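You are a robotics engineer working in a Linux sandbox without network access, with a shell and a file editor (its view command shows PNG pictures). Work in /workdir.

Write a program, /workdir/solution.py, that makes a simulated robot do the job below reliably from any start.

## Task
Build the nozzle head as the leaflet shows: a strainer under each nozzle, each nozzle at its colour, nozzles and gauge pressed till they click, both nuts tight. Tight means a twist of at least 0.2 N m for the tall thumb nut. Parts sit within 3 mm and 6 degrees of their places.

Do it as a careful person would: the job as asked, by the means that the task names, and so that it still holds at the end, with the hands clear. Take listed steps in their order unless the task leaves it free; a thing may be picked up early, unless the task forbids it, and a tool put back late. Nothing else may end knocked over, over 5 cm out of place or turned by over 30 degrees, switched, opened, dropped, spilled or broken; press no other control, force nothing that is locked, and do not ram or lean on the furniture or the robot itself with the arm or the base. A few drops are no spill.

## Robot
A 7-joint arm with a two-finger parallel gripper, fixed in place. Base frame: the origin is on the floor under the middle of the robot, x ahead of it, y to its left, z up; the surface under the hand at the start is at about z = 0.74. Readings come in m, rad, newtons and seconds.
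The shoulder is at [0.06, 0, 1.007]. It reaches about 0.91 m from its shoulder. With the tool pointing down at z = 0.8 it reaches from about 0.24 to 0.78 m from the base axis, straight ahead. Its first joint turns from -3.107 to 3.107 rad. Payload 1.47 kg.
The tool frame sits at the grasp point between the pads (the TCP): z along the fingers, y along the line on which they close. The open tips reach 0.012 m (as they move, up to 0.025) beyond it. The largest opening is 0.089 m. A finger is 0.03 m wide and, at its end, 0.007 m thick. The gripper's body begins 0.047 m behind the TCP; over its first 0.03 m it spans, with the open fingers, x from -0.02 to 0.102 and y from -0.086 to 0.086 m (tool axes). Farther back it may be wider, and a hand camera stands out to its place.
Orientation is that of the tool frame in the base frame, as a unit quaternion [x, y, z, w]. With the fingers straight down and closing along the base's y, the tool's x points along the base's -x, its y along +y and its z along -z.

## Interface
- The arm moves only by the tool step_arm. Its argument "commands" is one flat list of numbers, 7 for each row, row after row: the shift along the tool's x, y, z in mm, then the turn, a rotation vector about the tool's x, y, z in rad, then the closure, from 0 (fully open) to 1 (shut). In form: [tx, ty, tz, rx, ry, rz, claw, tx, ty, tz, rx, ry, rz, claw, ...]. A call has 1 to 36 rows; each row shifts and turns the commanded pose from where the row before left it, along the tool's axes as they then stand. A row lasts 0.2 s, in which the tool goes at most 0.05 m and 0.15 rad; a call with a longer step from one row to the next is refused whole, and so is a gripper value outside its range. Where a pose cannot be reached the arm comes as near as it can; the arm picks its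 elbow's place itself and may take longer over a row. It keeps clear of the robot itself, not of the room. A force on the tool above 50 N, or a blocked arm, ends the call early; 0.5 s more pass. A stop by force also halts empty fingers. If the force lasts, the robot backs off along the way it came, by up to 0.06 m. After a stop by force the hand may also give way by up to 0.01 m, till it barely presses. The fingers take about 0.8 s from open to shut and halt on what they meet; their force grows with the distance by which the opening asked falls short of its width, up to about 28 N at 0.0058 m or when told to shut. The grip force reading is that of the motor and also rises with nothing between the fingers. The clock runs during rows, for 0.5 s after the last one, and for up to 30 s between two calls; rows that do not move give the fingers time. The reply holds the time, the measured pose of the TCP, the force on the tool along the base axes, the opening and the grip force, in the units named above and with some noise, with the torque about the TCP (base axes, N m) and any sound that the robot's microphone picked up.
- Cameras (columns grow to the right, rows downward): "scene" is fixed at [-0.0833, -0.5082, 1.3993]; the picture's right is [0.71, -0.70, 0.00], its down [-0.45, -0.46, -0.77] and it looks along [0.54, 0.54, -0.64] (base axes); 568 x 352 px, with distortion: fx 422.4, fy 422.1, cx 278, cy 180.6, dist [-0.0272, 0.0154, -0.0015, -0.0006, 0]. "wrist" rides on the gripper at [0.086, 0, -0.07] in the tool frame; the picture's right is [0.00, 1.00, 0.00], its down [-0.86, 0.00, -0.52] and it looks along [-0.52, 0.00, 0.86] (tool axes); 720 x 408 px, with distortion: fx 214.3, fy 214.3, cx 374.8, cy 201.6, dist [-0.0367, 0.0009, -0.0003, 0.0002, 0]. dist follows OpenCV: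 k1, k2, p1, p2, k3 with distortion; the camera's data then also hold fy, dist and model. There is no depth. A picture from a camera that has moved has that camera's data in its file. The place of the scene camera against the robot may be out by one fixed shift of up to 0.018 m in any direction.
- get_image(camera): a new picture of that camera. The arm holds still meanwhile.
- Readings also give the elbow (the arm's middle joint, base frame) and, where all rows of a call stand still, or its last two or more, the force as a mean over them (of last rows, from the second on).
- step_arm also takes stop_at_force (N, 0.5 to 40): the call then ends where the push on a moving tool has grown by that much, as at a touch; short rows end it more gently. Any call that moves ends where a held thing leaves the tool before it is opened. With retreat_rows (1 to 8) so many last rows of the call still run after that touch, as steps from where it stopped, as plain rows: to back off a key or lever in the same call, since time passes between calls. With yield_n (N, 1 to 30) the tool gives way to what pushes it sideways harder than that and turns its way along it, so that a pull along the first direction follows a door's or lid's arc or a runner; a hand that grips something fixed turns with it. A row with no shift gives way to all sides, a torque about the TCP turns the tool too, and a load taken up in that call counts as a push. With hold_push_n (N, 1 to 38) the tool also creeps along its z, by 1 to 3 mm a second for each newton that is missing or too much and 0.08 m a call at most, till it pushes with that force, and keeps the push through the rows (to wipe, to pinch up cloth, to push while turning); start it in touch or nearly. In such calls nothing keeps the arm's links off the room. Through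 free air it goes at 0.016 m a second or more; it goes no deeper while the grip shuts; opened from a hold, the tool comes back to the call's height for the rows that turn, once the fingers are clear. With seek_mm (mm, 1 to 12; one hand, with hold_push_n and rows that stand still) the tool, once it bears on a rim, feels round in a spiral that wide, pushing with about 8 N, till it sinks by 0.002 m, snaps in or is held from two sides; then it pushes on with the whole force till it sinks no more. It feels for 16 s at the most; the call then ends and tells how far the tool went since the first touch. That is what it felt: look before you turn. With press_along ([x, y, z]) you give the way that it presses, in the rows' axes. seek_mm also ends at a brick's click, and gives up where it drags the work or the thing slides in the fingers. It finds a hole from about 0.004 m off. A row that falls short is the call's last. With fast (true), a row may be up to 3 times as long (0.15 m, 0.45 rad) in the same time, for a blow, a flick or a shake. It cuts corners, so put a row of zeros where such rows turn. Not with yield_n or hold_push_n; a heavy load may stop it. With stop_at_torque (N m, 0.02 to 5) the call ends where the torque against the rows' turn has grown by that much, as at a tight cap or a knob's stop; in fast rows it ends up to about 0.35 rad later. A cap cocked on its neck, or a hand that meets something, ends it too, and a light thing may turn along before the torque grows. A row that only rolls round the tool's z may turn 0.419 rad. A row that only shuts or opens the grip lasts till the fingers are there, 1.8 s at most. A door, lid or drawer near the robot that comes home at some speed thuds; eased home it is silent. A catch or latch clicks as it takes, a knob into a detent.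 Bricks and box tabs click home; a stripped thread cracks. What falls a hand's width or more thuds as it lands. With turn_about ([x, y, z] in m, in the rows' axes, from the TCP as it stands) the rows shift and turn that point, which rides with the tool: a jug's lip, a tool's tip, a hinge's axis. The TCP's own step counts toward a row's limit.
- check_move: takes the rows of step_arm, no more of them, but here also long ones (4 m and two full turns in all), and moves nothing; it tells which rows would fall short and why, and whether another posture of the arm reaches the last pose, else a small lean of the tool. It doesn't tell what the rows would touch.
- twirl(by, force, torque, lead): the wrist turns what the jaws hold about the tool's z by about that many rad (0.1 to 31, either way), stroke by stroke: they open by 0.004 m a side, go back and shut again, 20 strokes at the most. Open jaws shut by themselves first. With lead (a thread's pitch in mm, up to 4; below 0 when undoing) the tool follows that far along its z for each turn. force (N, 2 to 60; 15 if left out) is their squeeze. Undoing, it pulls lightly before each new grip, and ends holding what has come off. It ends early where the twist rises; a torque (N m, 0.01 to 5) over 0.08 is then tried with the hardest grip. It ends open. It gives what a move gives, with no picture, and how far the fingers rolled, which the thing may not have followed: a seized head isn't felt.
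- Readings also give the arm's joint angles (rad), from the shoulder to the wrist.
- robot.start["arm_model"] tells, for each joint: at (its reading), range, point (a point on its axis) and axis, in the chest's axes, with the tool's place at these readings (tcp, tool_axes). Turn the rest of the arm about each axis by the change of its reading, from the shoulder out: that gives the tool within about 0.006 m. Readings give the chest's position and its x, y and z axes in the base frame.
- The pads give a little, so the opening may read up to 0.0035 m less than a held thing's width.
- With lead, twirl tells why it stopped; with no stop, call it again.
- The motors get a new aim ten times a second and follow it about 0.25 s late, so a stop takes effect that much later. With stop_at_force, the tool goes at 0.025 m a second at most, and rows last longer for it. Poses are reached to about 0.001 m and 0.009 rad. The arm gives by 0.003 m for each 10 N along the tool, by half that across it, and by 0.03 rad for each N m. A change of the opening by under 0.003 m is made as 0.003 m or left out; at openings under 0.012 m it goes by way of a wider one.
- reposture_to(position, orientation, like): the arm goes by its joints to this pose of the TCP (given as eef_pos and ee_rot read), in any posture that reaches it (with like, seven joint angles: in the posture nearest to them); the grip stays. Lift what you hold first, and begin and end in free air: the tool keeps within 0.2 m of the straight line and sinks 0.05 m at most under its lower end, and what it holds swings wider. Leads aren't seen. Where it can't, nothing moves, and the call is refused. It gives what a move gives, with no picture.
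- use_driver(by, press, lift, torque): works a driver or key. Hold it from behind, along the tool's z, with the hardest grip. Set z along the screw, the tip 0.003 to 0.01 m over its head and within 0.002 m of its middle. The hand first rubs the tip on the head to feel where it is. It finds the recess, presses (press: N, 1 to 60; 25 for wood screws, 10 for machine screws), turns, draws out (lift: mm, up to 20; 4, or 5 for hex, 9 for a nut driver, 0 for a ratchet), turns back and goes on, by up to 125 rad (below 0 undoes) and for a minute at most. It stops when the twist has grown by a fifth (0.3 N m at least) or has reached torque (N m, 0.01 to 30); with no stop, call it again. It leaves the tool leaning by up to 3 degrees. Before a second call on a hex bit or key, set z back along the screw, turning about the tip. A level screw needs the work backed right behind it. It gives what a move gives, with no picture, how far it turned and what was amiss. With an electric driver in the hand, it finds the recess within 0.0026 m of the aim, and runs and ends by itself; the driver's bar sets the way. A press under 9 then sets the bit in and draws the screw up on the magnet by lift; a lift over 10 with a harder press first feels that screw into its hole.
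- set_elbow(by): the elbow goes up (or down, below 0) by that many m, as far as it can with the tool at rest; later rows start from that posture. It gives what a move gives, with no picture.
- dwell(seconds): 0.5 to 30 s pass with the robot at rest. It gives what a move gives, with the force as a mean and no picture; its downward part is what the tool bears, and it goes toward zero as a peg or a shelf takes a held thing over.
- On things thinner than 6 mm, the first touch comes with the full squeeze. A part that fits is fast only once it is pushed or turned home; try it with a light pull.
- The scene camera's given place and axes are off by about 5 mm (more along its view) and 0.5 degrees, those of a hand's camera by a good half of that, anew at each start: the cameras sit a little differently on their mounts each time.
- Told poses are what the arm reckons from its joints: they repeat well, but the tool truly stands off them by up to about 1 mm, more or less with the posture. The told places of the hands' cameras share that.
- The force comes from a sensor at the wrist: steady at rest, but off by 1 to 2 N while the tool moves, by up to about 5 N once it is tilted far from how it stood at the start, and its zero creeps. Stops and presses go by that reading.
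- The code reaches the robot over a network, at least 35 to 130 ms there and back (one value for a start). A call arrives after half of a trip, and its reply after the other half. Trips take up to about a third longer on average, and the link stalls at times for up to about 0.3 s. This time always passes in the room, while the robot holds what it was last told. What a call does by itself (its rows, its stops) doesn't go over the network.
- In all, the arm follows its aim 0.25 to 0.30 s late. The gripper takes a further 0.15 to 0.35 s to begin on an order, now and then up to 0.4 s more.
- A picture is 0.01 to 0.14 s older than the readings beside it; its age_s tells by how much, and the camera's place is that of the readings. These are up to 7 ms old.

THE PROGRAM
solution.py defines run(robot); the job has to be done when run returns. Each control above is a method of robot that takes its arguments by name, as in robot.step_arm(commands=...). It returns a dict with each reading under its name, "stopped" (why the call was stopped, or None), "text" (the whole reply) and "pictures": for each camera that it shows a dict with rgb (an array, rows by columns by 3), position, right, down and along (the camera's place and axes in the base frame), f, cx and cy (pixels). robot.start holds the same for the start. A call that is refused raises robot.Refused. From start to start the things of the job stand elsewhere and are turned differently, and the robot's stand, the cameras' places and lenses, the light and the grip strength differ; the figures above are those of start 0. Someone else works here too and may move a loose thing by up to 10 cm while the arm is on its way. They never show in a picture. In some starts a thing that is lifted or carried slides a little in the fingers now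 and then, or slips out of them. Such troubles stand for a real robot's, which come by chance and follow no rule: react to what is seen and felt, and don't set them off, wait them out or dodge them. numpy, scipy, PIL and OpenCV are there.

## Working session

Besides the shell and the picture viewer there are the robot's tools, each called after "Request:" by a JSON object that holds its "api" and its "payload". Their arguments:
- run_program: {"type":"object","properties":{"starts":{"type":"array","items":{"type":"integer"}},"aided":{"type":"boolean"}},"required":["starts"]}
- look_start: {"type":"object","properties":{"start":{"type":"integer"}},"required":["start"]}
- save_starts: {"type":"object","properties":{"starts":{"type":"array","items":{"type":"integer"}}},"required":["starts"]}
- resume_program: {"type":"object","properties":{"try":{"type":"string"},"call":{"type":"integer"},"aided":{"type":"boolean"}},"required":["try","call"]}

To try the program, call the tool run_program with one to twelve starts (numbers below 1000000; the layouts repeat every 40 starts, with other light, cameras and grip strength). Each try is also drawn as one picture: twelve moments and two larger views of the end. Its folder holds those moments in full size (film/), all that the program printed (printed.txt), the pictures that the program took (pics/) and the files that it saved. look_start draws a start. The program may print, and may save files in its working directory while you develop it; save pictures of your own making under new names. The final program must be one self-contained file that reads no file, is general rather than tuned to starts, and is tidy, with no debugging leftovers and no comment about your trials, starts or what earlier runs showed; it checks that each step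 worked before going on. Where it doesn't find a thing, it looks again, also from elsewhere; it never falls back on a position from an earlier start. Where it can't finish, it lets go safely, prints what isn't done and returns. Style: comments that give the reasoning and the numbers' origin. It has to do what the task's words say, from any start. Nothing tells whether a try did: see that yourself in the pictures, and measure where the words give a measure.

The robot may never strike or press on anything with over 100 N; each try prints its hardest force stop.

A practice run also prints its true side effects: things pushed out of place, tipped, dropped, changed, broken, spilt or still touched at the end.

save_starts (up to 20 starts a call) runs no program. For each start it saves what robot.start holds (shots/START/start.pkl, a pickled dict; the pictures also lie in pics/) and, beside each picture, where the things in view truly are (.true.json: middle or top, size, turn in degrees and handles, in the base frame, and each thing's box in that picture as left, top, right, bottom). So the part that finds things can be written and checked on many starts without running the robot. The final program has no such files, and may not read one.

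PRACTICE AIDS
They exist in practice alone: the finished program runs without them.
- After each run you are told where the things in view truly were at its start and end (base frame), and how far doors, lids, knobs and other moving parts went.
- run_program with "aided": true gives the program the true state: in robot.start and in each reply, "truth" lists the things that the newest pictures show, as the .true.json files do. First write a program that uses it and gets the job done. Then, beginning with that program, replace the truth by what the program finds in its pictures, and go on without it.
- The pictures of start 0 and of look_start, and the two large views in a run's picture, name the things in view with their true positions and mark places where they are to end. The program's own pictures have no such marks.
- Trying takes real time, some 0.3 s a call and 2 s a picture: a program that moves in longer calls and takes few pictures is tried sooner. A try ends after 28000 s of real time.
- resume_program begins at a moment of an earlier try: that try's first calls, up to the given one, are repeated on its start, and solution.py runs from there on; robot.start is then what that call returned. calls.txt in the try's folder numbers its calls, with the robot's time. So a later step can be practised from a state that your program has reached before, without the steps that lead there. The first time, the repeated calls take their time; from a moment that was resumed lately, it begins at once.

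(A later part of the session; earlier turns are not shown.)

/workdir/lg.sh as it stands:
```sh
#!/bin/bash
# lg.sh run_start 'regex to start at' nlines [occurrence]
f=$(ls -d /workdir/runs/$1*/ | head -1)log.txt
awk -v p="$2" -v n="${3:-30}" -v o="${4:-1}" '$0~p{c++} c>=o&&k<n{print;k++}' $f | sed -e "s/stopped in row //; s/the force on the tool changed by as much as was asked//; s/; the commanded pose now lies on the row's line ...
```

Request:
{"api": "run_program", "payload": {"starts": [8,9,10,12,13,14,15,16,18,21,22,23], "aided": true}}

```text
start 8: the program ran to its end; ended at 906 s after 515 calls; force stops 0; side effects: none; picture: runs/026_start8/film.png
truly, at the start (base frame, m): manifold bar middle [0.444, 0.208, 0.776], turned 157.0 degrees; thimble strainer middle [0.621, 0.544, 0.753], turned 156.0 degrees; thimble strainer middle [0.467, 0.374, 0.753], turned -70.0 degrees; thimble strainer middle [0.48, 0.336, 0.753], turned 77.0 degrees; thimble strainer middle [0.611, 0.368, 0.753], turned 89.0 degrees; keeper plate middle [0.506, -0.131, 0.756], turned -82.0 degrees; green nozzle middle [0.407, 0.365, 0.751], turned -135.0 degrees; red nozzle middle [0.386, 0.49, 0.751], turned 109.0 degrees; blue nozzle middle [0.34, 0.343, 0.751], turned 34.0 degrees; yellow nozzle middle [0.342, 0.396, 0.751], turned 175.0 degrees; tall thumb nut middle [0.536, 0.024, 0.753], turned 88.0 degrees; tall thumb nut middle [0.414, 0.02, 0.753], turned 75.0 degrees; test gauge middle [0.329, -0.065, 0.76], turned -146.0 degrees
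truly, at the end (base frame, m): manifold bar middle [0.444, 0.209, 0.776], turned 157.0 degrees; keeper plate middle [0.461, 0.202, 0.793], turned -23.0 degrees; green nozzle middle [0.51, 0.181, 0.803], turned 77.0 degrees; red nozzle middle [0.477, 0.195, 0.803], turned -7.0 degrees; blue nozzle middle [0.444, 0.209, 0.803], turned 89.0 degrees; yellow nozzle middle [0.41, 0.223, 0.803], turned 20.0 degrees; tall thumb nut middle [0.536, 0.024, 0.753], turned 88.0 degrees; tall thumb nut middle [0.414, 0.02, 0.753], turned 75.0 degrees; test gauge middle [0.329, -0.065, 0.76], turned -146.0 degrees
Trying again: the strainer has slipped.
Trying again: the strainer has slipped.
Trying again: the blue nozzle has slipped.
Trying again: the keeper plate has slipped.
Giving up: the keeper plate is nowhere to be seen.
Not fitted: keeper plate, thumb nut, thumb nut, gauge.
calls 515 sim 906 real 2825 cpu 464

start 9: the program ran to its end; ended at 982 s after 543 calls; force stops 0; side effects: none; picture: runs/026_start9/film.png
truly, at the start (base frame, m): manifold bar middle [0.382, 0.057, 0.776], turned -27.0 degrees; thimble strainer middle [0.567, 0.397, 0.753], turned 144.0 degrees; thimble strainer middle [0.434, 0.231, 0.753], turned 173.0 degrees; thimble strainer middle [0.636, 0.29, 0.753], turned 68.0 degrees; thimble strainer middle [0.539, 0.189, 0.753], turned 100.0 degrees; keeper plate middle [0.521, -0.258, 0.756], turned -88.0 degrees; green nozzle middle [0.414, 0.287, 0.751], turned -63.0 degrees; red nozzle middle [0.391, 0.402, 0.751], turned -64.0 degrees; blue nozzle middle [0.366, 0.201, 0.751], turned -71.0 degrees; yellow nozzle middle [0.301, 0.268, 0.761], turned -54.0 degrees; tall thumb nut middle [0.453, -0.164, 0.753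], turned 101.0 degrees; tall thumb nut middle [0.331, -0.222, 0.753], turned -88.0 degrees; test gauge middle [0.25, -0.325, 0.76], turned -97.0 degrees; strainer block middle [0.485, 0.32, 0.748], turned -90.0 degrees
truly, at the end (base frame, m): manifold bar middle [0.382, 0.057, 0.776], turned -27.0 degrees; keeper plate middle [0.367, 0.064, 0.792], turned -27.0 degrees; green nozzle middle [0.319, 0.089, 0.803], turned 179.0 degrees; red nozzle middle [0.351, 0.072, 0.803], turned 84.0 degrees; blue nozzle middle [0.383, 0.056, 0.803], turned -108.0 degrees; yellow nozzle middle [0.415, 0.04, 0.803], turned -6.0 degrees; tall thumb nut middle [0.453, -0.164, 0.753], turned 101.0 degrees; tall thumb nut middle [0.331, -0.222, 0.753], turned -88.0 degrees; test gauge middle [0.25, -0.325, 0.76], turned -97.0 degrees; strainer block middle [0.485, 0.32, 0.748], turned -90.0 degrees; leaflet middle [0.681, 0.035, 0.873], turned -86.0 degrees
Trying again: the strainer has slipped.
Trying again: the red nozzle has slipped.
Trying again: the green nozzle has slipped.
Trying again: the keeper plate has slipped.
Giving up: the keeper plate is nowhere to be seen.
Not fitted: keeper plate, thumb nut, thumb nut, gauge.
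calls 543 sim 982 real 2877 cpu 477

start 10: the program ran to its end; ended at 1198 s after 647 calls; force stops 0; side effects: none; picture: runs/026_start10/film.png
truly, at the start (base frame, m): manifold bar middle [0.411, 0.504, 0.776], turned 138.0 degrees; thimble strainer middle [0.266, 0.753, 0.753], turned -114.0 degrees; thimble strainer middle [0.243, 0.786, 0.753], turned 67.0 degrees; thimble strainer middle [0.233, 0.656, 0.761], turned -42.0 degrees; thimble strainer middle [0.264, 0.628, 0.761], turned -42.0 degrees; keeper plate middle [0.662, 0.251, 0.756], turned -62.0 degrees; green nozzle middle [0.181, 0.598, 0.751], turned -43.0 degrees; red nozzle middle [0.072, 0.695, 0.751], turned 75.0 degrees; blue nozzle middle [0.234, 0.502, 0.751], turned 104.0 degrees; yellow nozzle middle [0.082, 0.516, 0.751], turned -104.0 degrees; tall thumb nut middle [0.394, 0.263, 0.753], turned 162.0 degrees; tall thumb nut middle [0.447, 0.129, 0.753], turned 56.0 degrees; test gauge middle [0.535, 0.221, 0.76], turned -135.0 degrees; strainer block middle [0.218, 0.67, 0.748], turned -42.0 degrees
truly, at the end (base frame, m): manifold bar middle [0.411, 0.504, 0.776], turned 138.0 degrees; keeper plate middle [0.531, 0.487, 0.744], turned -39.0 degrees; green nozzle middle [0.463, 0.457, 0.803], turned 123.0 degrees; red nozzle middle [0.437, 0.481, 0.803], turned 39.0 degrees; blue nozzle middle [0.41, 0.505, 0.803], turned 24.0 degrees; yellow nozzle middle [0.383, 0.529, 0.803], turned 114.0 degrees; tall thumb nut middle [0.394, 0.263, 0.753], turned 162.0 degrees; tall thumb nut middle [0.447, 0.129, 0.753], turned 56.0 degrees; test gauge middle [0.535, 0.221, 0.76], turned -135.0 degrees; gauge block middle [0.583, 0.145, 0.751], turned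 -45.0 degrees; keeper plate rest middle [0.662, 0.251, 0.746], turned -62.0 degrees
Trying again: the keeper plate has slipped.
Trying again: the keeper plate cannot be reached.
Trying again: the keeper plate cannot be reached.
Trying again: the keeper plate cannot be reached.
Trying again: the keeper plate cannot be reached.
Trying again: the keeper plate cannot be reached.
Trying again: the keeper plate cannot be reached.
Trying again: the keeper plate cannot be reached.
Trying again: the keeper plate cannot be reached.
Giving up: the keeper plate is nowhere to be seen.
Not fitted: keeper plate, thumb nut, thumb nut, gauge.
calls 647 sim 1198 real 3305 cpu 644

start 12: the program ran to its end; ended at 994 s after 460 calls; force stops 0; side effects: none; picture: runs/026_start12/film.png
truly, at the start (base frame, m): manifold bar middle [0.348, 0.505, 0.776], turned -41.0 degrees; thimble strainer middle [0.182, 0.596, 0.753], turned 27.0 degrees; thimble strainer middle [0.207, 0.766, 0.753], turned 88.0 degrees; thimble strainer middle [0.142, 0.697, 0.761], turned -37.0 degrees; thimble strainer middle [0.192, 0.55, 0.753], turned 38.0 degrees; keeper plate middle [0.56, 0.22, 0.756], turned -54.0 degrees; green nozzle middle [0.117, 0.394, 0.751], turned -96.0 degrees; red nozzle middle [-0.095, 0.637, 0.751], turned -36.0 degrees; blue nozzle middle [0.155, 0.467, 0.751], turned -17.0 degrees; yellow nozzle middle [0.011, 0.518, 0.751], turned 155.0 degrees; tall thumb nut middle [0.352, 0.318, 0.753], turned 141.0 degrees; tall thumb nut middle [0.387, 0.282, 0.753], turned -46.0 degrees; test gauge middle [0.384, 0.119, 0.76], turned 78.0 degrees
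truly, at the end (base frame, m): manifold bar middle [0.347, 0.505, 0.776], turned -41.0 degrees; thimble strainer middle [0.321, 0.528, 0.787], turned 16.0 degrees; thimble strainer middle [0.207, 0.766, 0.753], turned 88.0 degrees; thimble strainer middle [0.348, 0.504, 0.787], turned -55.0 degrees; thimble strainer middle [0.121, 0.57, 0.753], turned 123.0 degrees; keeper plate middle [0.56, 0.22, 0.756], turned -54.0 degrees; green nozzle middle [0.117, 0.394, 0.751], turned -96.0 degrees; red nozzle middle [-0.095, 0.637, 0.751], turned -36.0 degrees; blue nozzle middle [0.155, 0.467, 0.751], turned -17.0 degrees; yellow nozzle middle [0.011, 0.518, 0.751], turned 155.0 degrees; tall thumb nut middle [0.352, 0.318, 0.753], turned 141.0 degrees; tall thumb nut middle [0.387, 0.282, 0.753], turned -46.0 degrees; test gauge middle [0.384, 0.119, 0.76], turned 78.0 degrees; strainer block middle [0.125, 0.709, 0.748], turned -37.0 degrees
Trying again: the strainer has slipped.
Trying again: the strainer does not go onto its seat.
Trying again: the strainer does not go onto its seat.
Trying again: the strainer does not go onto its seat.
Trying again: the strainer does not go onto its seat.
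Trying again: the strainer does not go onto its seat.
Trying again: the strainer does not go onto its seat.
Trying again: the strainer does not go onto its seat.
Trying again: the strainer does not go onto its seat.
Trying again: the strainer does not go onto its seat.
Giving up: too many tries have failed.
Not fitted: strainer, strainer, red nozzle, green nozzle, blue nozzle, yellow nozzle, keeper plate, thumb nut, thumb nut, gauge.
calls 460 sim 994 real 2304 cpu 305

start 13: the program ran to its end; ended at 569 s after 281 calls; force stops 0; side effects: none; picture: runs/026_start13/film.png
truly, at the start (base frame, m): manifold bar middle [0.553, 0.134, 0.776], turned -99.0 degrees; thimble strainer middle [0.626, 0.422, 0.753], turned -76.0 degrees; thimble strainer middle [0.579, 0.458, 0.753], turned 46.0 degrees; thimble strainer middle [0.611, 0.355, 0.753], turned 109.0 degrees; thimble strainer middle [0.418, 0.294, 0.753], turned 108.0 degrees; keeper plate middle [0.507, -0.199, 0.756], turned -99.0 degrees; green nozzle middle [0.334, 0.292, 0.751], turned 102.0 degrees; red nozzle middle [0.416, 0.482, 0.751], turned 99.0 degrees; blue nozzle middle [0.292, 0.122, 0.751], turned 137.0 degrees; yellow nozzle middle [0.391, 0.396, 0.751], turned 64.0 degrees; tall thumb nut middle [0.379, 0.123, 0.753], turned -151.0 degrees; tall thumb nut middle [0.321, -0.012, 0.753], turned -109.0 degrees; test gauge middle [0.419, -0.089, 0.76], turned 128.0 degrees; gauge block middle [0.415, -0.21, 0.751], turned -90.0 degrees; keeper plate rest middle [0.507, -0.199, 0.746], turned -99.0 degrees; leaflet middle [0.763, 0.141, 0.873], turned -81.0 degrees
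truly, at the end (base frame, m): manifold bar middle [0.553, 0.134, 0.776], turned -99.0 degrees; thimble strainer middle [0.67, 0.063, 0.746], turned 21.0 degrees; thimble strainer middle [0.559, 0.168, 0.787], turned 53.0 degrees; thimble strainer middle [0.565, 0.204, 0.787], turned 115.0 degrees; thimble strainer middle [0.553, 0.133, 0.787], turned 24.0 degrees; keeper plate middle [0.507, -0.199, 0.756], turned -99.0 degrees; green nozzle middle [0.334, 0.292, 0.751], turned 102.0 degrees; red nozzle middle [0.416, 0.482, 0.751], turned 99.0 degrees; blue nozzle middle [0.292, 0.122, 0.751], turned 137.0 degrees; yellow nozzle middle [0.391, 0.396, 0.751], turned 64.0 degrees; tall thumb nut middle [0.379, 0.123, 0.753], turned -151.0 degrees; tall thumb nut middle [0.321, -0.012, 0.753], turned -109.0 degrees; test gauge middle [0.419, -0.089, 0.76], turned 128.0 degrees; gauge block middle [0.415, -0.21, 0.751], turned -90.0 degrees; keeper plate rest middle [0.507, -0.199, 0.746], turned -99.0 degrees; leaflet middle [0.763, 0.141, 0.873], turned -81.0 degrees
Trying again: the strainer is no longer where it was.
Trying again: the strainer has slipped.
Trying again: the strainer has slipped.
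Trying again: the strainer cannot be reached.
Trying again: the strainer cannot be reached.
Trying again: the strainer cannot be reached.
Trying again: the strainer cannot be reached.
Trying again: the strainer cannot be reached.
Trying again: the strainer cannot be reached.
Trying again: the strainer cannot be reached.
Trying again: the strainer cannot be reached.
Trying again: the strainer cannot be reached.
Trying again: the strainer cannot be reached.
Trying again: the strainer cannot be reached.
Giving up: too many tries have failed.
Not fitted: strainer, red nozzle, green nozzle, blue nozzle, yellow nozzle, keeper plate, thumb nut, thumb nut, gauge.
calls 281 sim 569 real 1765 cpu 284

start 14: the program ran to its end; ended at 929 s after 507 calls; force stops 0; side effects: none; picture: runs/026_start14/film.png
truly, at the start (base frame, m): manifold bar middle [0.427, 0.403, 0.776], turned -44.0 degrees; thimble strainer middle [0.146, 0.73, 0.753], turned -117.0 degrees; thimble strainer middle [0.332, 0.678, 0.753], turned 158.0 degrees; thimble strainer middle [0.23, 0.512, 0.753], turned 39.0 degrees; thimble strainer middle [0.304, 0.599, 0.753], turned 108.0 degrees; keeper plate middle [0.663, 0.2, 0.756], turned -43.0 degrees; green nozzle middle [0.14, 0.356, 0.751], turned -146.0 degrees; red nozzle middle [-0.001, 0.566, 0.751], turned 114.0 degrees; blue nozzle middle [0.247, 0.378, 0.751], turned -101.0 degrees; yellow nozzle middle [0.184, 0.536, 0.751], turned 139.0 degrees; tall thumb nut middle [0.288, 0.192, 0.753], turned -110.0 degrees; tall thumb nut middle [0.548, 0.215, 0.753], turned -135.0 degrees; test gauge middle [0.437, 0.139, 0.76], turned 24.0 degrees; gauge block middle [0.583, 0.074, 0.751], turned -45.0 degrees;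 keeper plate rest middle [0.663, 0.2, 0.746], turned -43.0 degrees
truly, at the end (base frame, m): manifold bar middle [0.428, 0.404, 0.776], turned -44.0 degrees; keeper plate middle [0.615, 0.281, 0.752], turned -50.0 degrees; green nozzle middle [0.377, 0.453, 0.803], turned 38.0 degrees; red nozzle middle [0.403, 0.428, 0.803], turned 117.0 degrees; blue nozzle middle [0.428, 0.403, 0.803], turned 119.0 degrees; yellow nozzle middle [0.454, 0.378, 0.803], turned 69.0 degrees; tall thumb nut middle [0.288, 0.192, 0.753], turned -110.0 degrees; tall thumb nut middle [0.548, 0.215, 0.753], turned -135.0 degrees; test gauge middle [0.437, 0.139, 0.76], turned 24.0 degrees; gauge block middle [0.583, 0.074, 0.751], turned -45.0 degrees; keeper plate rest middle [0.663, 0.198, 0.746], turned -42.0 degrees
Trying again: the green nozzle has slipped.
Trying again: the keeper plate has slipped.
Trying again: the keeper plate cannot be reached.
Trying again: the keeper plate cannot be reached.
Trying again: the keeper plate cannot be reached.
Trying again: the keeper plate cannot be reached.
Trying again: the keeper plate cannot be reached.
Trying again: the keeper plate cannot be reached.
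Trying again: the keeper plate cannot be reached.
Trying again: the keeper plate cannot be reached.
Trying again: the keeper plate cannot be reached.
Trying again: the keeper plate cannot be reached.
Trying again: the keeper plate cannot be reached.
Giving up: too many tries have failed.
Not fitted: keeper plate, thumb nut, thumb nut, gauge.
calls 507 sim 929 real 2759 cpu 418

start 15: the program ran to its end; ended at 809 s after 424 calls; force stops 0; side effects: none; picture: runs/026_start15/film.png
truly, at the start (base frame, m): manifold bar middle [0.317, 0.397, 0.776], turned -112.0 degrees; thimble strainer middle [0.087, 0.78, 0.753], turned 36.0 degrees; thimble strainer middle [0.107, 0.446, 0.753], turned 87.0 degrees; thimble strainer middle [0.148, 0.627, 0.753], turned -62.0 degrees; thimble strainer middle [0.243, 0.65, 0.761], turned -38.0 degrees; keeper plate middle [0.539, 0.311, 0.756], turned -39.0 degrees; green nozzle middle [0.03, 0.496, 0.751], turned -178.0 degrees; red nozzle middle [-0.039, 0.652, 0.751], turned 97.0 degrees; blue nozzle middle [0.248, 0.554, 0.751], turned -123.0 degrees; yellow nozzle middle [0.018, 0.582, 0.751], turned -175.0 degrees; tall thumb nut middle [0.373, 0.26, 0.753], turned -165.0 degrees; tall thumb nut middle [0.366, 0.131, 0.753], turned -172.0 degrees; test gauge middle [0.566, 0.082, 0.76], turned 103.0 degrees
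truly, at the end (base frame, m): manifold bar middle [0.318, 0.398, 0.776], turned -112.0 degrees; keeper plate middle [0.324, 0.413, 0.792], turned 67.0 degrees; green nozzle middle [0.345, 0.463, 0.803], turned -98.0 degrees; red nozzle middle [0.331, 0.43, 0.803], turned -128.0 degrees; blue nozzle middle [0.317, 0.397, 0.803], turned -154.0 degrees; yellow nozzle middle [0.304, 0.363, 0.803], turned -86.0 degrees; tall thumb nut middle [0.373, 0.26, 0.753], turned -165.0 degrees; tall thumb nut middle [0.366, 0.131, 0.753], turned -172.0 degrees; test gauge middle [0.566, 0.082, 0.76], turned 103.0 degrees; strainer block middle [0.194, 0.689, 0.748], turned -38.0 degrees
Trying again: the keeper plate has slipped.
Giving up: the keeper plate is nowhere to be seen.
Not fitted: keeper plate, thumb nut, thumb nut, gauge.
calls 424 sim 809 real 2464 cpu 372

start 16: the program ran to its end; ended at 1268 s after 511 calls; force stops 0; side effects: none; picture: runs/026_start16/film.png
truly, at the start (base frame, m): manifold bar middle [0.418, -0.012, 0.776], turned -142.0 degrees; thimble strainer middle [0.6, 0.414, 0.753], turned -97.0 degrees; thimble strainer middle [0.445, 0.25, 0.753], turned 131.0 degrees; thimble strainer middle [0.535, 0.249, 0.761], turned -90.0 degrees; thimble strainer middle [0.595, 0.264, 0.753], turned 23.0 degrees; keeper plate middle [0.544, -0.257, 0.756], turned -90.0 degrees; green nozzle middle [0.466, 0.147, 0.751], turned 146.0 degrees; red nozzle middle [0.363, 0.383, 0.751], turned 157.0 degrees; blue nozzle middle [0.305, 0.209, 0.751], turned 104.0 degrees; yellow nozzle middle [0.299, 0.321, 0.751], turned -154.0 degrees; tall thumb nut middle [0.356, -0.186, 0.753], turned -166.0 degrees; tall thumb nut middle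 [0.446, -0.27, 0.753], turned -18.0 degrees; test gauge middle [0.473, -0.347, 0.76], turned -39.0 degrees; gauge block middle [0.415, -0.36, 0.751], turned -90.0 degrees; keeper plate rest middle [0.544, -0.257, 0.746], turned -90.0 degrees; leaflet middle [0.697, -0.016, 0.873], turned -92.0 degrees
truly, at the end (base frame, m): manifold bar middle [0.418, -0.012, 0.776], turned -142.0 degrees; thimble strainer middle [0.446, 0.009, 0.787], turned 167.0 degrees; thimble strainer middle [0.474, 0.032, 0.787], turned 109.0 degrees; thimble strainer middle [0.451, 0.029, 0.788], turned -78.0 degrees; thimble strainer middle [0.418, -0.013, 0.787], turned 1.0 degrees; keeper plate middle [0.544, -0.257, 0.756], turned -90.0 degrees; green nozzle middle [0.466, 0.147, 0.751], turned 146.0 degrees; red nozzle middle [0.363, 0.383, 0.751], turned 157.0 degrees; blue nozzle middle [0.305, 0.209, 0.751], turned 104.0 degrees; yellow nozzle middle [0.299, 0.321, 0.751], turned -154.0 degrees; tall thumb nut middle [0.356, -0.186, 0.753], turned -166.0 degrees; tall thumb nut middle [0.446, -0.27, 0.753], turned -18.0 degrees; test gauge middle [0.473, -0.347, 0.76], turned -39.0 degrees; leaflet middle [0.697, -0.016, 0.873], turned -92.0 degrees; strainer block middle [0.535, 0.27, 0.748], turned -90.0 degrees; keeper plate rest middle [0.544, -0.257, 0.746], turned -90.0 degrees
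Trying again: the strainer has slipped.
Trying again: the strainer cannot be reached.
Trying again: the strainer cannot be reached.
Trying again: the strainer cannot be reached.
Trying again: the strainer cannot be reached.
Trying again: the strainer cannot be reached.
Trying again: the strainer cannot be reached.
Giving up: the strainer is nowhere to be seen.
Not fitted: strainer, red nozzle, green nozzle, blue nozzle, yellow nozzle, keeper plate, thumb nut, thumb nut, gauge.
calls 511 sim 1268 real 4150 cpu 1374

start 18: the program ran to its end; ended at 1069 s after 461 calls; force stops 0; side effects: none; picture: runs/026_start18/film.png
truly, at the start (base frame, m): manifold bar middle [0.441, 0.424, 0.776], turned -74.0 degrees; thimble strainer middle [0.131, 0.768, 0.753], turned -60.0 degrees; thimble strainer middle [0.142, 0.684, 0.753], turned 74.0 degrees; thimble strainer middle [0.218, 0.509, 0.753], turned 40.0 degrees; thimble strainer middle [0.315, 0.64, 0.753], turned 15.0 degrees; keeper plate middle [0.678, 0.251, 0.756], turned -24.0 degrees; green nozzle middle [0.243, 0.551, 0.751], turned 66.0 degrees; red nozzle middle [0.16, 0.522, 0.751], turned 64.0 degrees; blue nozzle middle [0.204, 0.454, 0.751], turned -84.0 degrees; yellow nozzle middle [0.144, 0.587, 0.751], turned 21.0 degrees; tall thumb nut middle [0.34, 0.229, 0.753], turned 173.0 degrees; tall thumb nut middle [0.367, 0.281, 0.753], turned -134.0 degrees; test gauge middle [0.559, 0.23, 0.76], turned 134.0 degrees
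truly, at the end (base frame, m): manifold bar middle [0.441, 0.424, 0.776], turned -74.0 degrees; thimble strainer middle [0.451, 0.388, 0.787], turned -154.0 degrees; thimble strainer middle [0.432, 0.458, 0.787], turned 75.0 degrees; thimble strainer middle [0.422, 0.492, 0.787], turned 29.0 degrees; thimble strainer middle [0.441, 0.423, 0.787], turned 15.0 degrees; keeper plate middle [0.678, 0.251, 0.756], turned -24.0 degrees; green nozzle middle [0.241, 0.552, 0.751], turned 117.0 degrees; red nozzle middle [0.16, 0.522, 0.751], turned 64.0 degrees; blue nozzle middle [0.203, 0.454, 0.751], turned -135.0 degrees; yellow nozzle middle [0.144, 0.587, 0.751], turned 21.0 degrees; tall thumb nut middle [0.34, 0.229, 0.753], turned 173.0 degrees; tall thumb nut middle [0.367, 0.281, 0.753], turned -134.0 degrees; test gauge middle [0.559, 0.23, 0.76], turned 134.0 degrees; strainer block middle [0.258, 0.64, 0.748], turned -45.0 degrees
Trying again: the strainer has slipped.
Trying again: the strainer cannot be reached.
Trying again: the strainer cannot be reached.
Trying again: the strainer cannot be reached.
Trying again: the strainer cannot be reached.
Trying again: the strainer cannot be reached.
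Trying again: the strainer cannot be reached.
Giving up: the strainer is nowhere to be seen.
Not fitted: strainer, red nozzle, green nozzle, blue nozzle, yellow nozzle, keeper plate, thumb nut, thumb nut, gauge.
calls 461 sim 1069 real 3890 cpu 1195

start 21: the program ran to its end; ended at 1315 s after 553 calls; force stops 0; side effects: none; picture: runs/026_start21/film.png
truly, at the start (base frame, m): manifold bar middle [0.377, 0.343, 0.776], turned -161.0 degrees; thimble strainer middle [0.123, 0.674, 0.753], turned 156.0 degrees; thimble strainer middle [0.207, 0.716, 0.761], turned -63.0 degrees; thimble strainer middle [0.111, 0.533, 0.753], turned 39.0 degrees; thimble strainer middle [0.301, 0.601, 0.753], turned 36.0 degrees; keeper plate middle [0.586, 0.23, 0.756], turned -55.0 degrees; green nozzle middle [0.134, 0.367, 0.751], turned -158.0 degrees; red nozzle middle [0.045, 0.636, 0.751], turned -8.0 degrees; blue nozzle middle [0.179, 0.566, 0.751], turned -108.0 degrees; yellow nozzle middle [0.06, 0.442, 0.751], turned -144.0 degrees; tall thumb nut middle [0.41, 0.187, 0.753], turned -18.0 degrees; tall thumb nut middle [0.485, 0.126, 0.753], turned -29.0 degrees; test gauge middle [0.65, 0.057, 0.76], turned 5.0 degrees
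truly, at the end (base frame, m): manifold bar middle [0.376, 0.343, 0.776], turned -161.0 degrees; keeper plate middle [0.393, 0.349, 0.792], turned -161.0 degrees; green nozzle middle [0.443, 0.366, 0.803], turned 137.0 degrees; red nozzle middle [0.41, 0.354, 0.803], turned 119.0 degrees; blue nozzle middle [0.376, 0.343, 0.803], turned 139.0 degrees; yellow nozzle middle [0.342, 0.331, 0.803], turned 75.0 degrees; tall thumb nut middle [0.481, 0.38, 0.809], turned -91.0 degrees; tall thumb nut middle [0.304, 0.318, 0.809], turned -64.0 degrees; test gauge middle [0.255, 0.3, 0.806], turned 69.0 degrees; keeper plate rest middle [0.593, 0.233, 0.746], turned -59.0 degrees; gauge block middle [0.542, 0.113, 0.751], turned -45.0 degrees; leaflet middle [0.538, 0.623, 0.873], turned -43.0 degrees
Trying again: the strainer has slipped.
Trying again: the red nozzle has slipped.
Trying again: the blue nozzle has slipped.
Trying again: the yellow nozzle has slipped.
Trying again: the keeper plate has slipped.
The nozzle head is built.
calls 553 sim 1315 real 2862 cpu 312

start 22: the program ran to its end; ended at 1241 s after 639 calls; force stops 0; side effects: none; picture: runs/026_start22/film.png
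truly, at the start (base frame, m): manifold bar middle [0.461, 0.2, 0.776], turned -9.0 degrees; thimble strainer middle [0.605, 0.553, 0.753], turned -44.0 degrees; thimble strainer middle [0.718, 0.43, 0.753], turned 149.0 degrees; thimble strainer middle [0.651, 0.389, 0.753], turned 152.0 degrees; thimble strainer middle [0.577, 0.29, 0.753], turned 111.0 degrees; keeper plate middle [0.554, -0.061, 0.756], turned -53.0 degrees; green nozzle middle [0.527, 0.299, 0.751], turned -37.0 degrees; red nozzle middle [0.367, 0.454, 0.751], turned -54.0 degrees; blue nozzle middle [0.463, 0.315, 0.751], turned -20.0 degrees; yellow nozzle middle [0.445, 0.447, 0.751], turned 143.0 degrees; tall thumb nut middle [0.344, -0.024, 0.753], turned -121.0 degrees; tall thumb nut middle [0.448, 0.057, 0.753], turned 90.0 degrees; test gauge middle [0.576, -0.23, 0.76], turned -134.0 degrees; strainer block middle [0.535, 0.42, 0.748], turned -90.0 degrees; leaflet middle [0.775, 0.135, 0.873], turned -84.0 degrees
truly, at the end (base frame, m): manifold bar middle [0.462, 0.2, 0.776], turned -9.0 degrees; keeper plate middle [0.445, 0.203, 0.792], turned -9.0 degrees; green nozzle middle [0.392, 0.211, 0.803], turned 138.0 degrees; red nozzle middle [0.427, 0.205, 0.803], turned -148.0 degrees; blue nozzle middle [0.463, 0.2, 0.803], turned 125.0 degrees; yellow nozzle middle [0.498, 0.194, 0.803], turned 131.0 degrees; tall thumb nut middle [0.344, -0.024, 0.753], turned -121.0 degrees; tall thumb nut middle [0.448, 0.057, 0.753], turned 90.0 degrees; test gauge middle [0.576, -0.23, 0.76], turned -134.0 degrees
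Trying again: the strainer has slipped.
Trying again: the yellow nozzle has slipped.
Trying again: something is in the way to the yellow nozzle.
Trying again: the keeper plate has slipped.
Giving up: the keeper plate is nowhere to be seen.
Not fitted: keeper plate, thumb nut, thumb nut, gauge.
calls 639 sim 1241 real 3585 cpu 816

start 23: the program ran to its end; ended at 853 s after 460 calls; force stops 0; side effects: none; picture: runs/026_start23/film.png
truly, at the start (base frame, m): manifold bar middle [0.465, 0.094, 0.776], turned -3.0 degrees; thimble strainer middle [0.366, 0.435, 0.753], turned 158.0 degrees; thimble strainer middle [0.488, 0.303, 0.753], turned 51.0 degrees; thimble strainer middle [0.443, 0.178, 0.753], turned -177.0 degrees; thimble strainer middle [0.473, 0.174, 0.753], turned -37.0 degrees; keeper plate middle [0.535, -0.188, 0.756], turned -100.0 degrees; green nozzle middle [0.397, 0.275, 0.751], turned -156.0 degrees; red nozzle middle [0.401, 0.362, 0.751], turned -67.0 degrees; blue nozzle middle [0.377, 0.211, 0.751], turned -32.0 degrees; yellow nozzle middle [0.343, 0.344, 0.751], turned -65.0 degrees; tall thumb nut middle [0.338, -0.002, 0.753], turned -133.0 degrees; tall thumb nut middle [0.322, -0.191, 0.753], turned 136.0 degrees; test gauge middle [0.318, -0.281, 0.76], turned -68.0 degrees; strainer block middle [0.535, 0.32, 0.748], turned -90.0 degrees
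truly, at the end (base frame, m): manifold bar middle [0.465, 0.094, 0.776], turned -3.0 degrees; keeper plate middle [0.449, 0.091, 0.812], turned 0.0 degrees; green nozzle middle [0.395, 0.098, 0.803], turned 142.0 degrees; red nozzle middle [0.431, 0.096, 0.803], turned 160.0 degrees; blue nozzle middle [0.466, 0.094, 0.803], turned 174.0 degrees; yellow nozzle middle [0.502, 0.093, 0.803], turned 160.0 degrees; tall thumb nut middle [0.338, -0.002, 0.753], turned -133.0 degrees; tall thumb nut middle [0.322, -0.191, 0.753], turned 136.0 degrees; test gauge middle [0.318, -0.281, 0.76], turned -68.0 degrees; gauge block middle [0.415, -0.31, 0.751], turned -90.0 degrees; keeper plate rest middle [0.535, -0.188, 0.746], turned -100.0 degrees
Trying again: the held thing left the tool; the commanded pose is now the measured one.
Trying again: the held thing left the tool; the commanded pose is now the measured one.
Trying again: the keeper plate has slipped.
Trying again: the bar is no longer where it was.
Giving up: the bar is nowhere to be seen.
Not fitted: keeper plate, thumb nut, thumb nut, gauge.
calls 460 sim 853 real 3287 cpu 730
```

```bash
cd /workdir; grep -H DROP runs/026_start*/log.txt | sed 's/runs.026_start//; s/.log.txt:/ /' | tr -s ' ' | awk '{k=$1; $1=""; a[k]=a[k] $0 ";"} END{for(k in a) print k, a[k]}' | sed 's/ [0-9]*s\] DROP//g' | cut -c1-250; W=150 ./lg.sh 026_start10 'DROP keeper' 16;  W=150 ./lg.sh 026_start14 'DROP keeper' 18; W=150 ./lg.sh 026_start21 'DROP keeper' 16
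```

```text
8  [ 62 strainer f 0.71 [447. 225. 138.]; [161 strainer f 0.63 [460. 273. 138.]; [351 blue nozzle f 1.00 [372. 344. 89.]; [433 keeper plate f 0.78 [401. 201. 158.];
9  [107 strainer f 0.44 [363. 144. 119.]; [261 red nozzle f 0.57 [358. 200. 146.]; [348 green nozzle f 0.70 [305. 160. 151.]; [455 keeper plate f 1.00 [307. 63. 147.];
10  [370 keeper plate f 0.78 [427. 453. 157.];
12  [124 strainer f 1.00 [288. 505. 138.];
13  [119 strainer f 0.35 [493. 131. 169.]; [185 strainer f 0.97 [484. 97. 139.];
14  [200 green nozzle f 1.00 [295. 302. 89.]; [349 keeper plate f 0.25 [552. 274. 139.];
15  [344 keeper plate f 0.89 [264. 414. 152.];
16  [ 55 strainer f 0.98 [417. 35. 137.];
18  [133 strainer f 0.19 [395. 391. 180.];
21  [ 62 strainer f 0.89 [357. 396. 132.]; [193 red nozzle f 0.89 [-17. 580. 72.]; [278 blue nozzle f 0.95 [ 84. 548. 84.]; [407 keeper plate f 0.43 [450. 296. 175.];
22  [108 strainer f 0.35 [374. 187. 202.]; [471 yellow nozzle f 0.46 [375. 438. 78.]; [556 keeper plate f 1.00 [386. 203. 147.];
23  [360 keeper plate f 1.00 [389. 94. 147.];
[370 631s] DROP keeper plate f 0.78 [427. 453. 157.]
[372 634s] !!! Trying again: the keeper plate has slipped.
[372 634s] recover
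[373 634s] ===== keeper plate 0.0
[379 642s] recognise keeper plate f0 0.10 at [428. 458. 4.] tilt 0 err [-43.5 -28.5 0. ] ttilt 180 dyaw -2.9
[379 642s] recognise keeper plate f16 0.11 at [419. 455. 32.] tilt 0 err [-51.7 -31.9 28. ] ttilt 180 dyaw 0.1
[379 642s] recognise keeper plate f44 0.10 at [424. 451. 48.] tilt 0 err [-47.1 -35.6 44. ] ttilt 180 dyaw -2.6
[379 642s] sightings keeper plate [(0.34, 470, 488, 4), (0.19, 498, 465, 4)]
[385 658s] recognise keeper plate f0 0.37 at [469. 487. 4.] tilt 0 err [-1.6 0.2 0. ] ttilt 180 dyaw -0.1
[385 658s] refresh
[385 658s] plan_fitting inf None
[385 658s] plan_staging inf None
[385 658s] !!! Trying again: the keeper plate cannot be reached.
[385 658s] recover
[386 661s] ===== keeper plate 0.0
[392 670s] recognise keeper plate f0 0.14 at [470. 487. 4.] tilt 0 err [-1.3 -0.3 0. ] ttilt 180 dyaw -0.5
[349 620s] DROP keeper plate f 0.25 [552. 274. 139.]
[351 624s] !!! Trying again: the keeper plate has slipped.
[351 624s] recover
[352 625s] ===== keeper plate 0.0
[357 631s] recognise keeper plate f0 0.15 at [552. 277. 4.] tilt 0 err [-3.1 -3.6 -8. ] ttilt 26 dyaw 4.3
[357 631s] recognise keeper plate f16 0.10 at [549. 279. 20.] tilt 0 err [-5.9 -2.3 8. ] ttilt 26 dyaw 7.9
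[357 631s] recognise keeper plate f44 0.09 at [548. 272. 48.] tilt 0 err [-7.2 -9. 36. ] ttilt 26 dyaw 7.0
[357 631s] sightings keeper plate [(0.22, 555, 282, 10), (0.16, 532, 309, 11)]
[357 631s] sightings keeper plate []
[357 631s] sightings keeper plate []
[394 688s] sightings keeper plate [(0.5, 556, 282, 10), (0.26, 166, 638, -3), (0.21, 532, 309, 11), (0.18, 579, 254, 10)]
[394 688s] sightings thumb nut [(0.8, 228, 192, 13), (0.76, 488, 216, 13)]
[394 688s] sightings gauge [(0.58, 376, 139, 20)]
[394 688s] sightings keeper plate [(0.5, 556, 282, 10), (0.26, 166, 638, -3), (0.21, 532, 309, 11), (0.18, 579, 254, 10)]
[400 727s] recognise keeper plate f0 0.24 at [555. 282. 11.] tilt 26 err [ 0. 0.6 -1.2] ttilt 26 dyaw 179.7
[400 727s] recognise keeper plate f16 0.17 at [558. 284. 20.] tilt 0 err [3.1 2.8 8. ] ttilt 26 dyaw 178.9
[400 727s] recognise keeper plate f44 0.06 at [557. 281. 48.] tilt 0 err [ 1.6 0.3 36. ] ttilt 26 dyaw 179.7
[405 738s] recognise keeper plate f0 0.06 at [165. 633. 4.] tilt 0 err [-389.8 352.3 -8. ] ttilt 26 dyaw -175.1
[407 729s] DROP keeper plate f 0.43 [450. 296. 175.]
[408 731s] step_arm {} | None ['heard: thud'] z 175.4 gap 44.4 F [ 0. -0. 0.]
[409 733s] !!! Trying again: the keeper plate has slipped.
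[409 733s] recover
[410 734s] ===== keeper plate 0.0
[415 739s] recognise keeper plate f0 0.04 at [447. 297. 16.] tilt 0 err [-78.8 47.6 7. ] ttilt 0 dyaw -97.8
[415 739s] sightings keeper plate [(0.63, 527, 248, 8), (0.19, 510, 174, 4)]
[419 750s] recognise keeper plate f0 0.51 at [527. 249. 9.] tilt 1 err [ 0.6 -0.1 -0.5] ttilt 0 dyaw 0.0
[419 750s] refresh
[419 750s] plan_fitting 3.6 (0, 0)
[422 754s] follow keeper plate 0.45 moved [-0.1 -0.4 0. ] at [526. 248. 9.] tilt 1 err [ 0.5 -0.5 -0.5] ttilt 0 dyaw -0.0
[426 760s] lift [ 0. 0. 40.]
[431 767s] follow bar 0.00 moved [0. 0. 0.] at [318. 343. 36.] tilt 0 err [0.6 0.3 0.5] ttilt 0 dyaw 0.3
[434 772s] recognise bar f0 0.52 at [318. 343. 36.] tilt 0 err [0.7 0.2 0.5] ttilt 0 dyaw -0.0
[438 785s] stop3 | row 12: [] z 93.0 gap 36.0 F [-0. -1. -1.]
[438 785s] touch above 19.2
```

```bash
cd /workdir && wc -l src/*.py && cat build.sh && cat chaos.py
```

```text
  175 src/a_geometry.py
  182 src/b_things.py
  384 src/c_vision.py
  178 src/d_arm.py
  450 src/e_world.py
  469 src/f_job.py
 1838 total
#!/bin/bash
cd /workdir; cat src/[0a-f]_*.py > solution.py
[ "$1" = dev ] && cat wrap.py >> solution.py
[ -n "$2" ] && cat $2 >> solution.py
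python -c "import ast;ast.parse(open('solution.py').read())" && wc -l solution.py

# ---- dev: drops on purpose, to practise the recoveries ----
_CH={'n':0,'done':set(),'rng':None}
_travel=Job.travel
def _chaos(job,pose):
    part=job.held
    if _CH['rng'] is None: _CH['rng']=np.random.default_rng(int(abs(job.world.column.pose[0,0]*1e5*job.arm.kinematics.zero[6]))+int(_tm.time())%1000)
    rng=_CH['rng']
    if part and id(part) not in _CH['done'] and _CH['n']<6 and rng.random()<{'plate':.85,'nut':.4,'gauge':.4,'nozzle':.12,'strainer':.25}[part.name.split()[-1]]:
        _CH['done'].add(id(part)); _CH['n']+=1
        stops=job.planner.route(pose)
        for j,s in stops[:-1]: job.arm.swing(j,s)
        f=min(1,rng.uniform(.15,1.15)); j=job.arm.joints+f*(stops[-1][0]-job.arm.joints)
        job.arm.swing(j,job.arm.kinematics.forward(j[None])[0][0])
        _log('DROP',part.name,'f %.2f'%f,place(job.arm.pose).round(0))
        job.arm.open_to(part.width+8); job.arm.open_to(0); job.check_hold()
    _travel(job,pose)
Job.travel=_chaos
```

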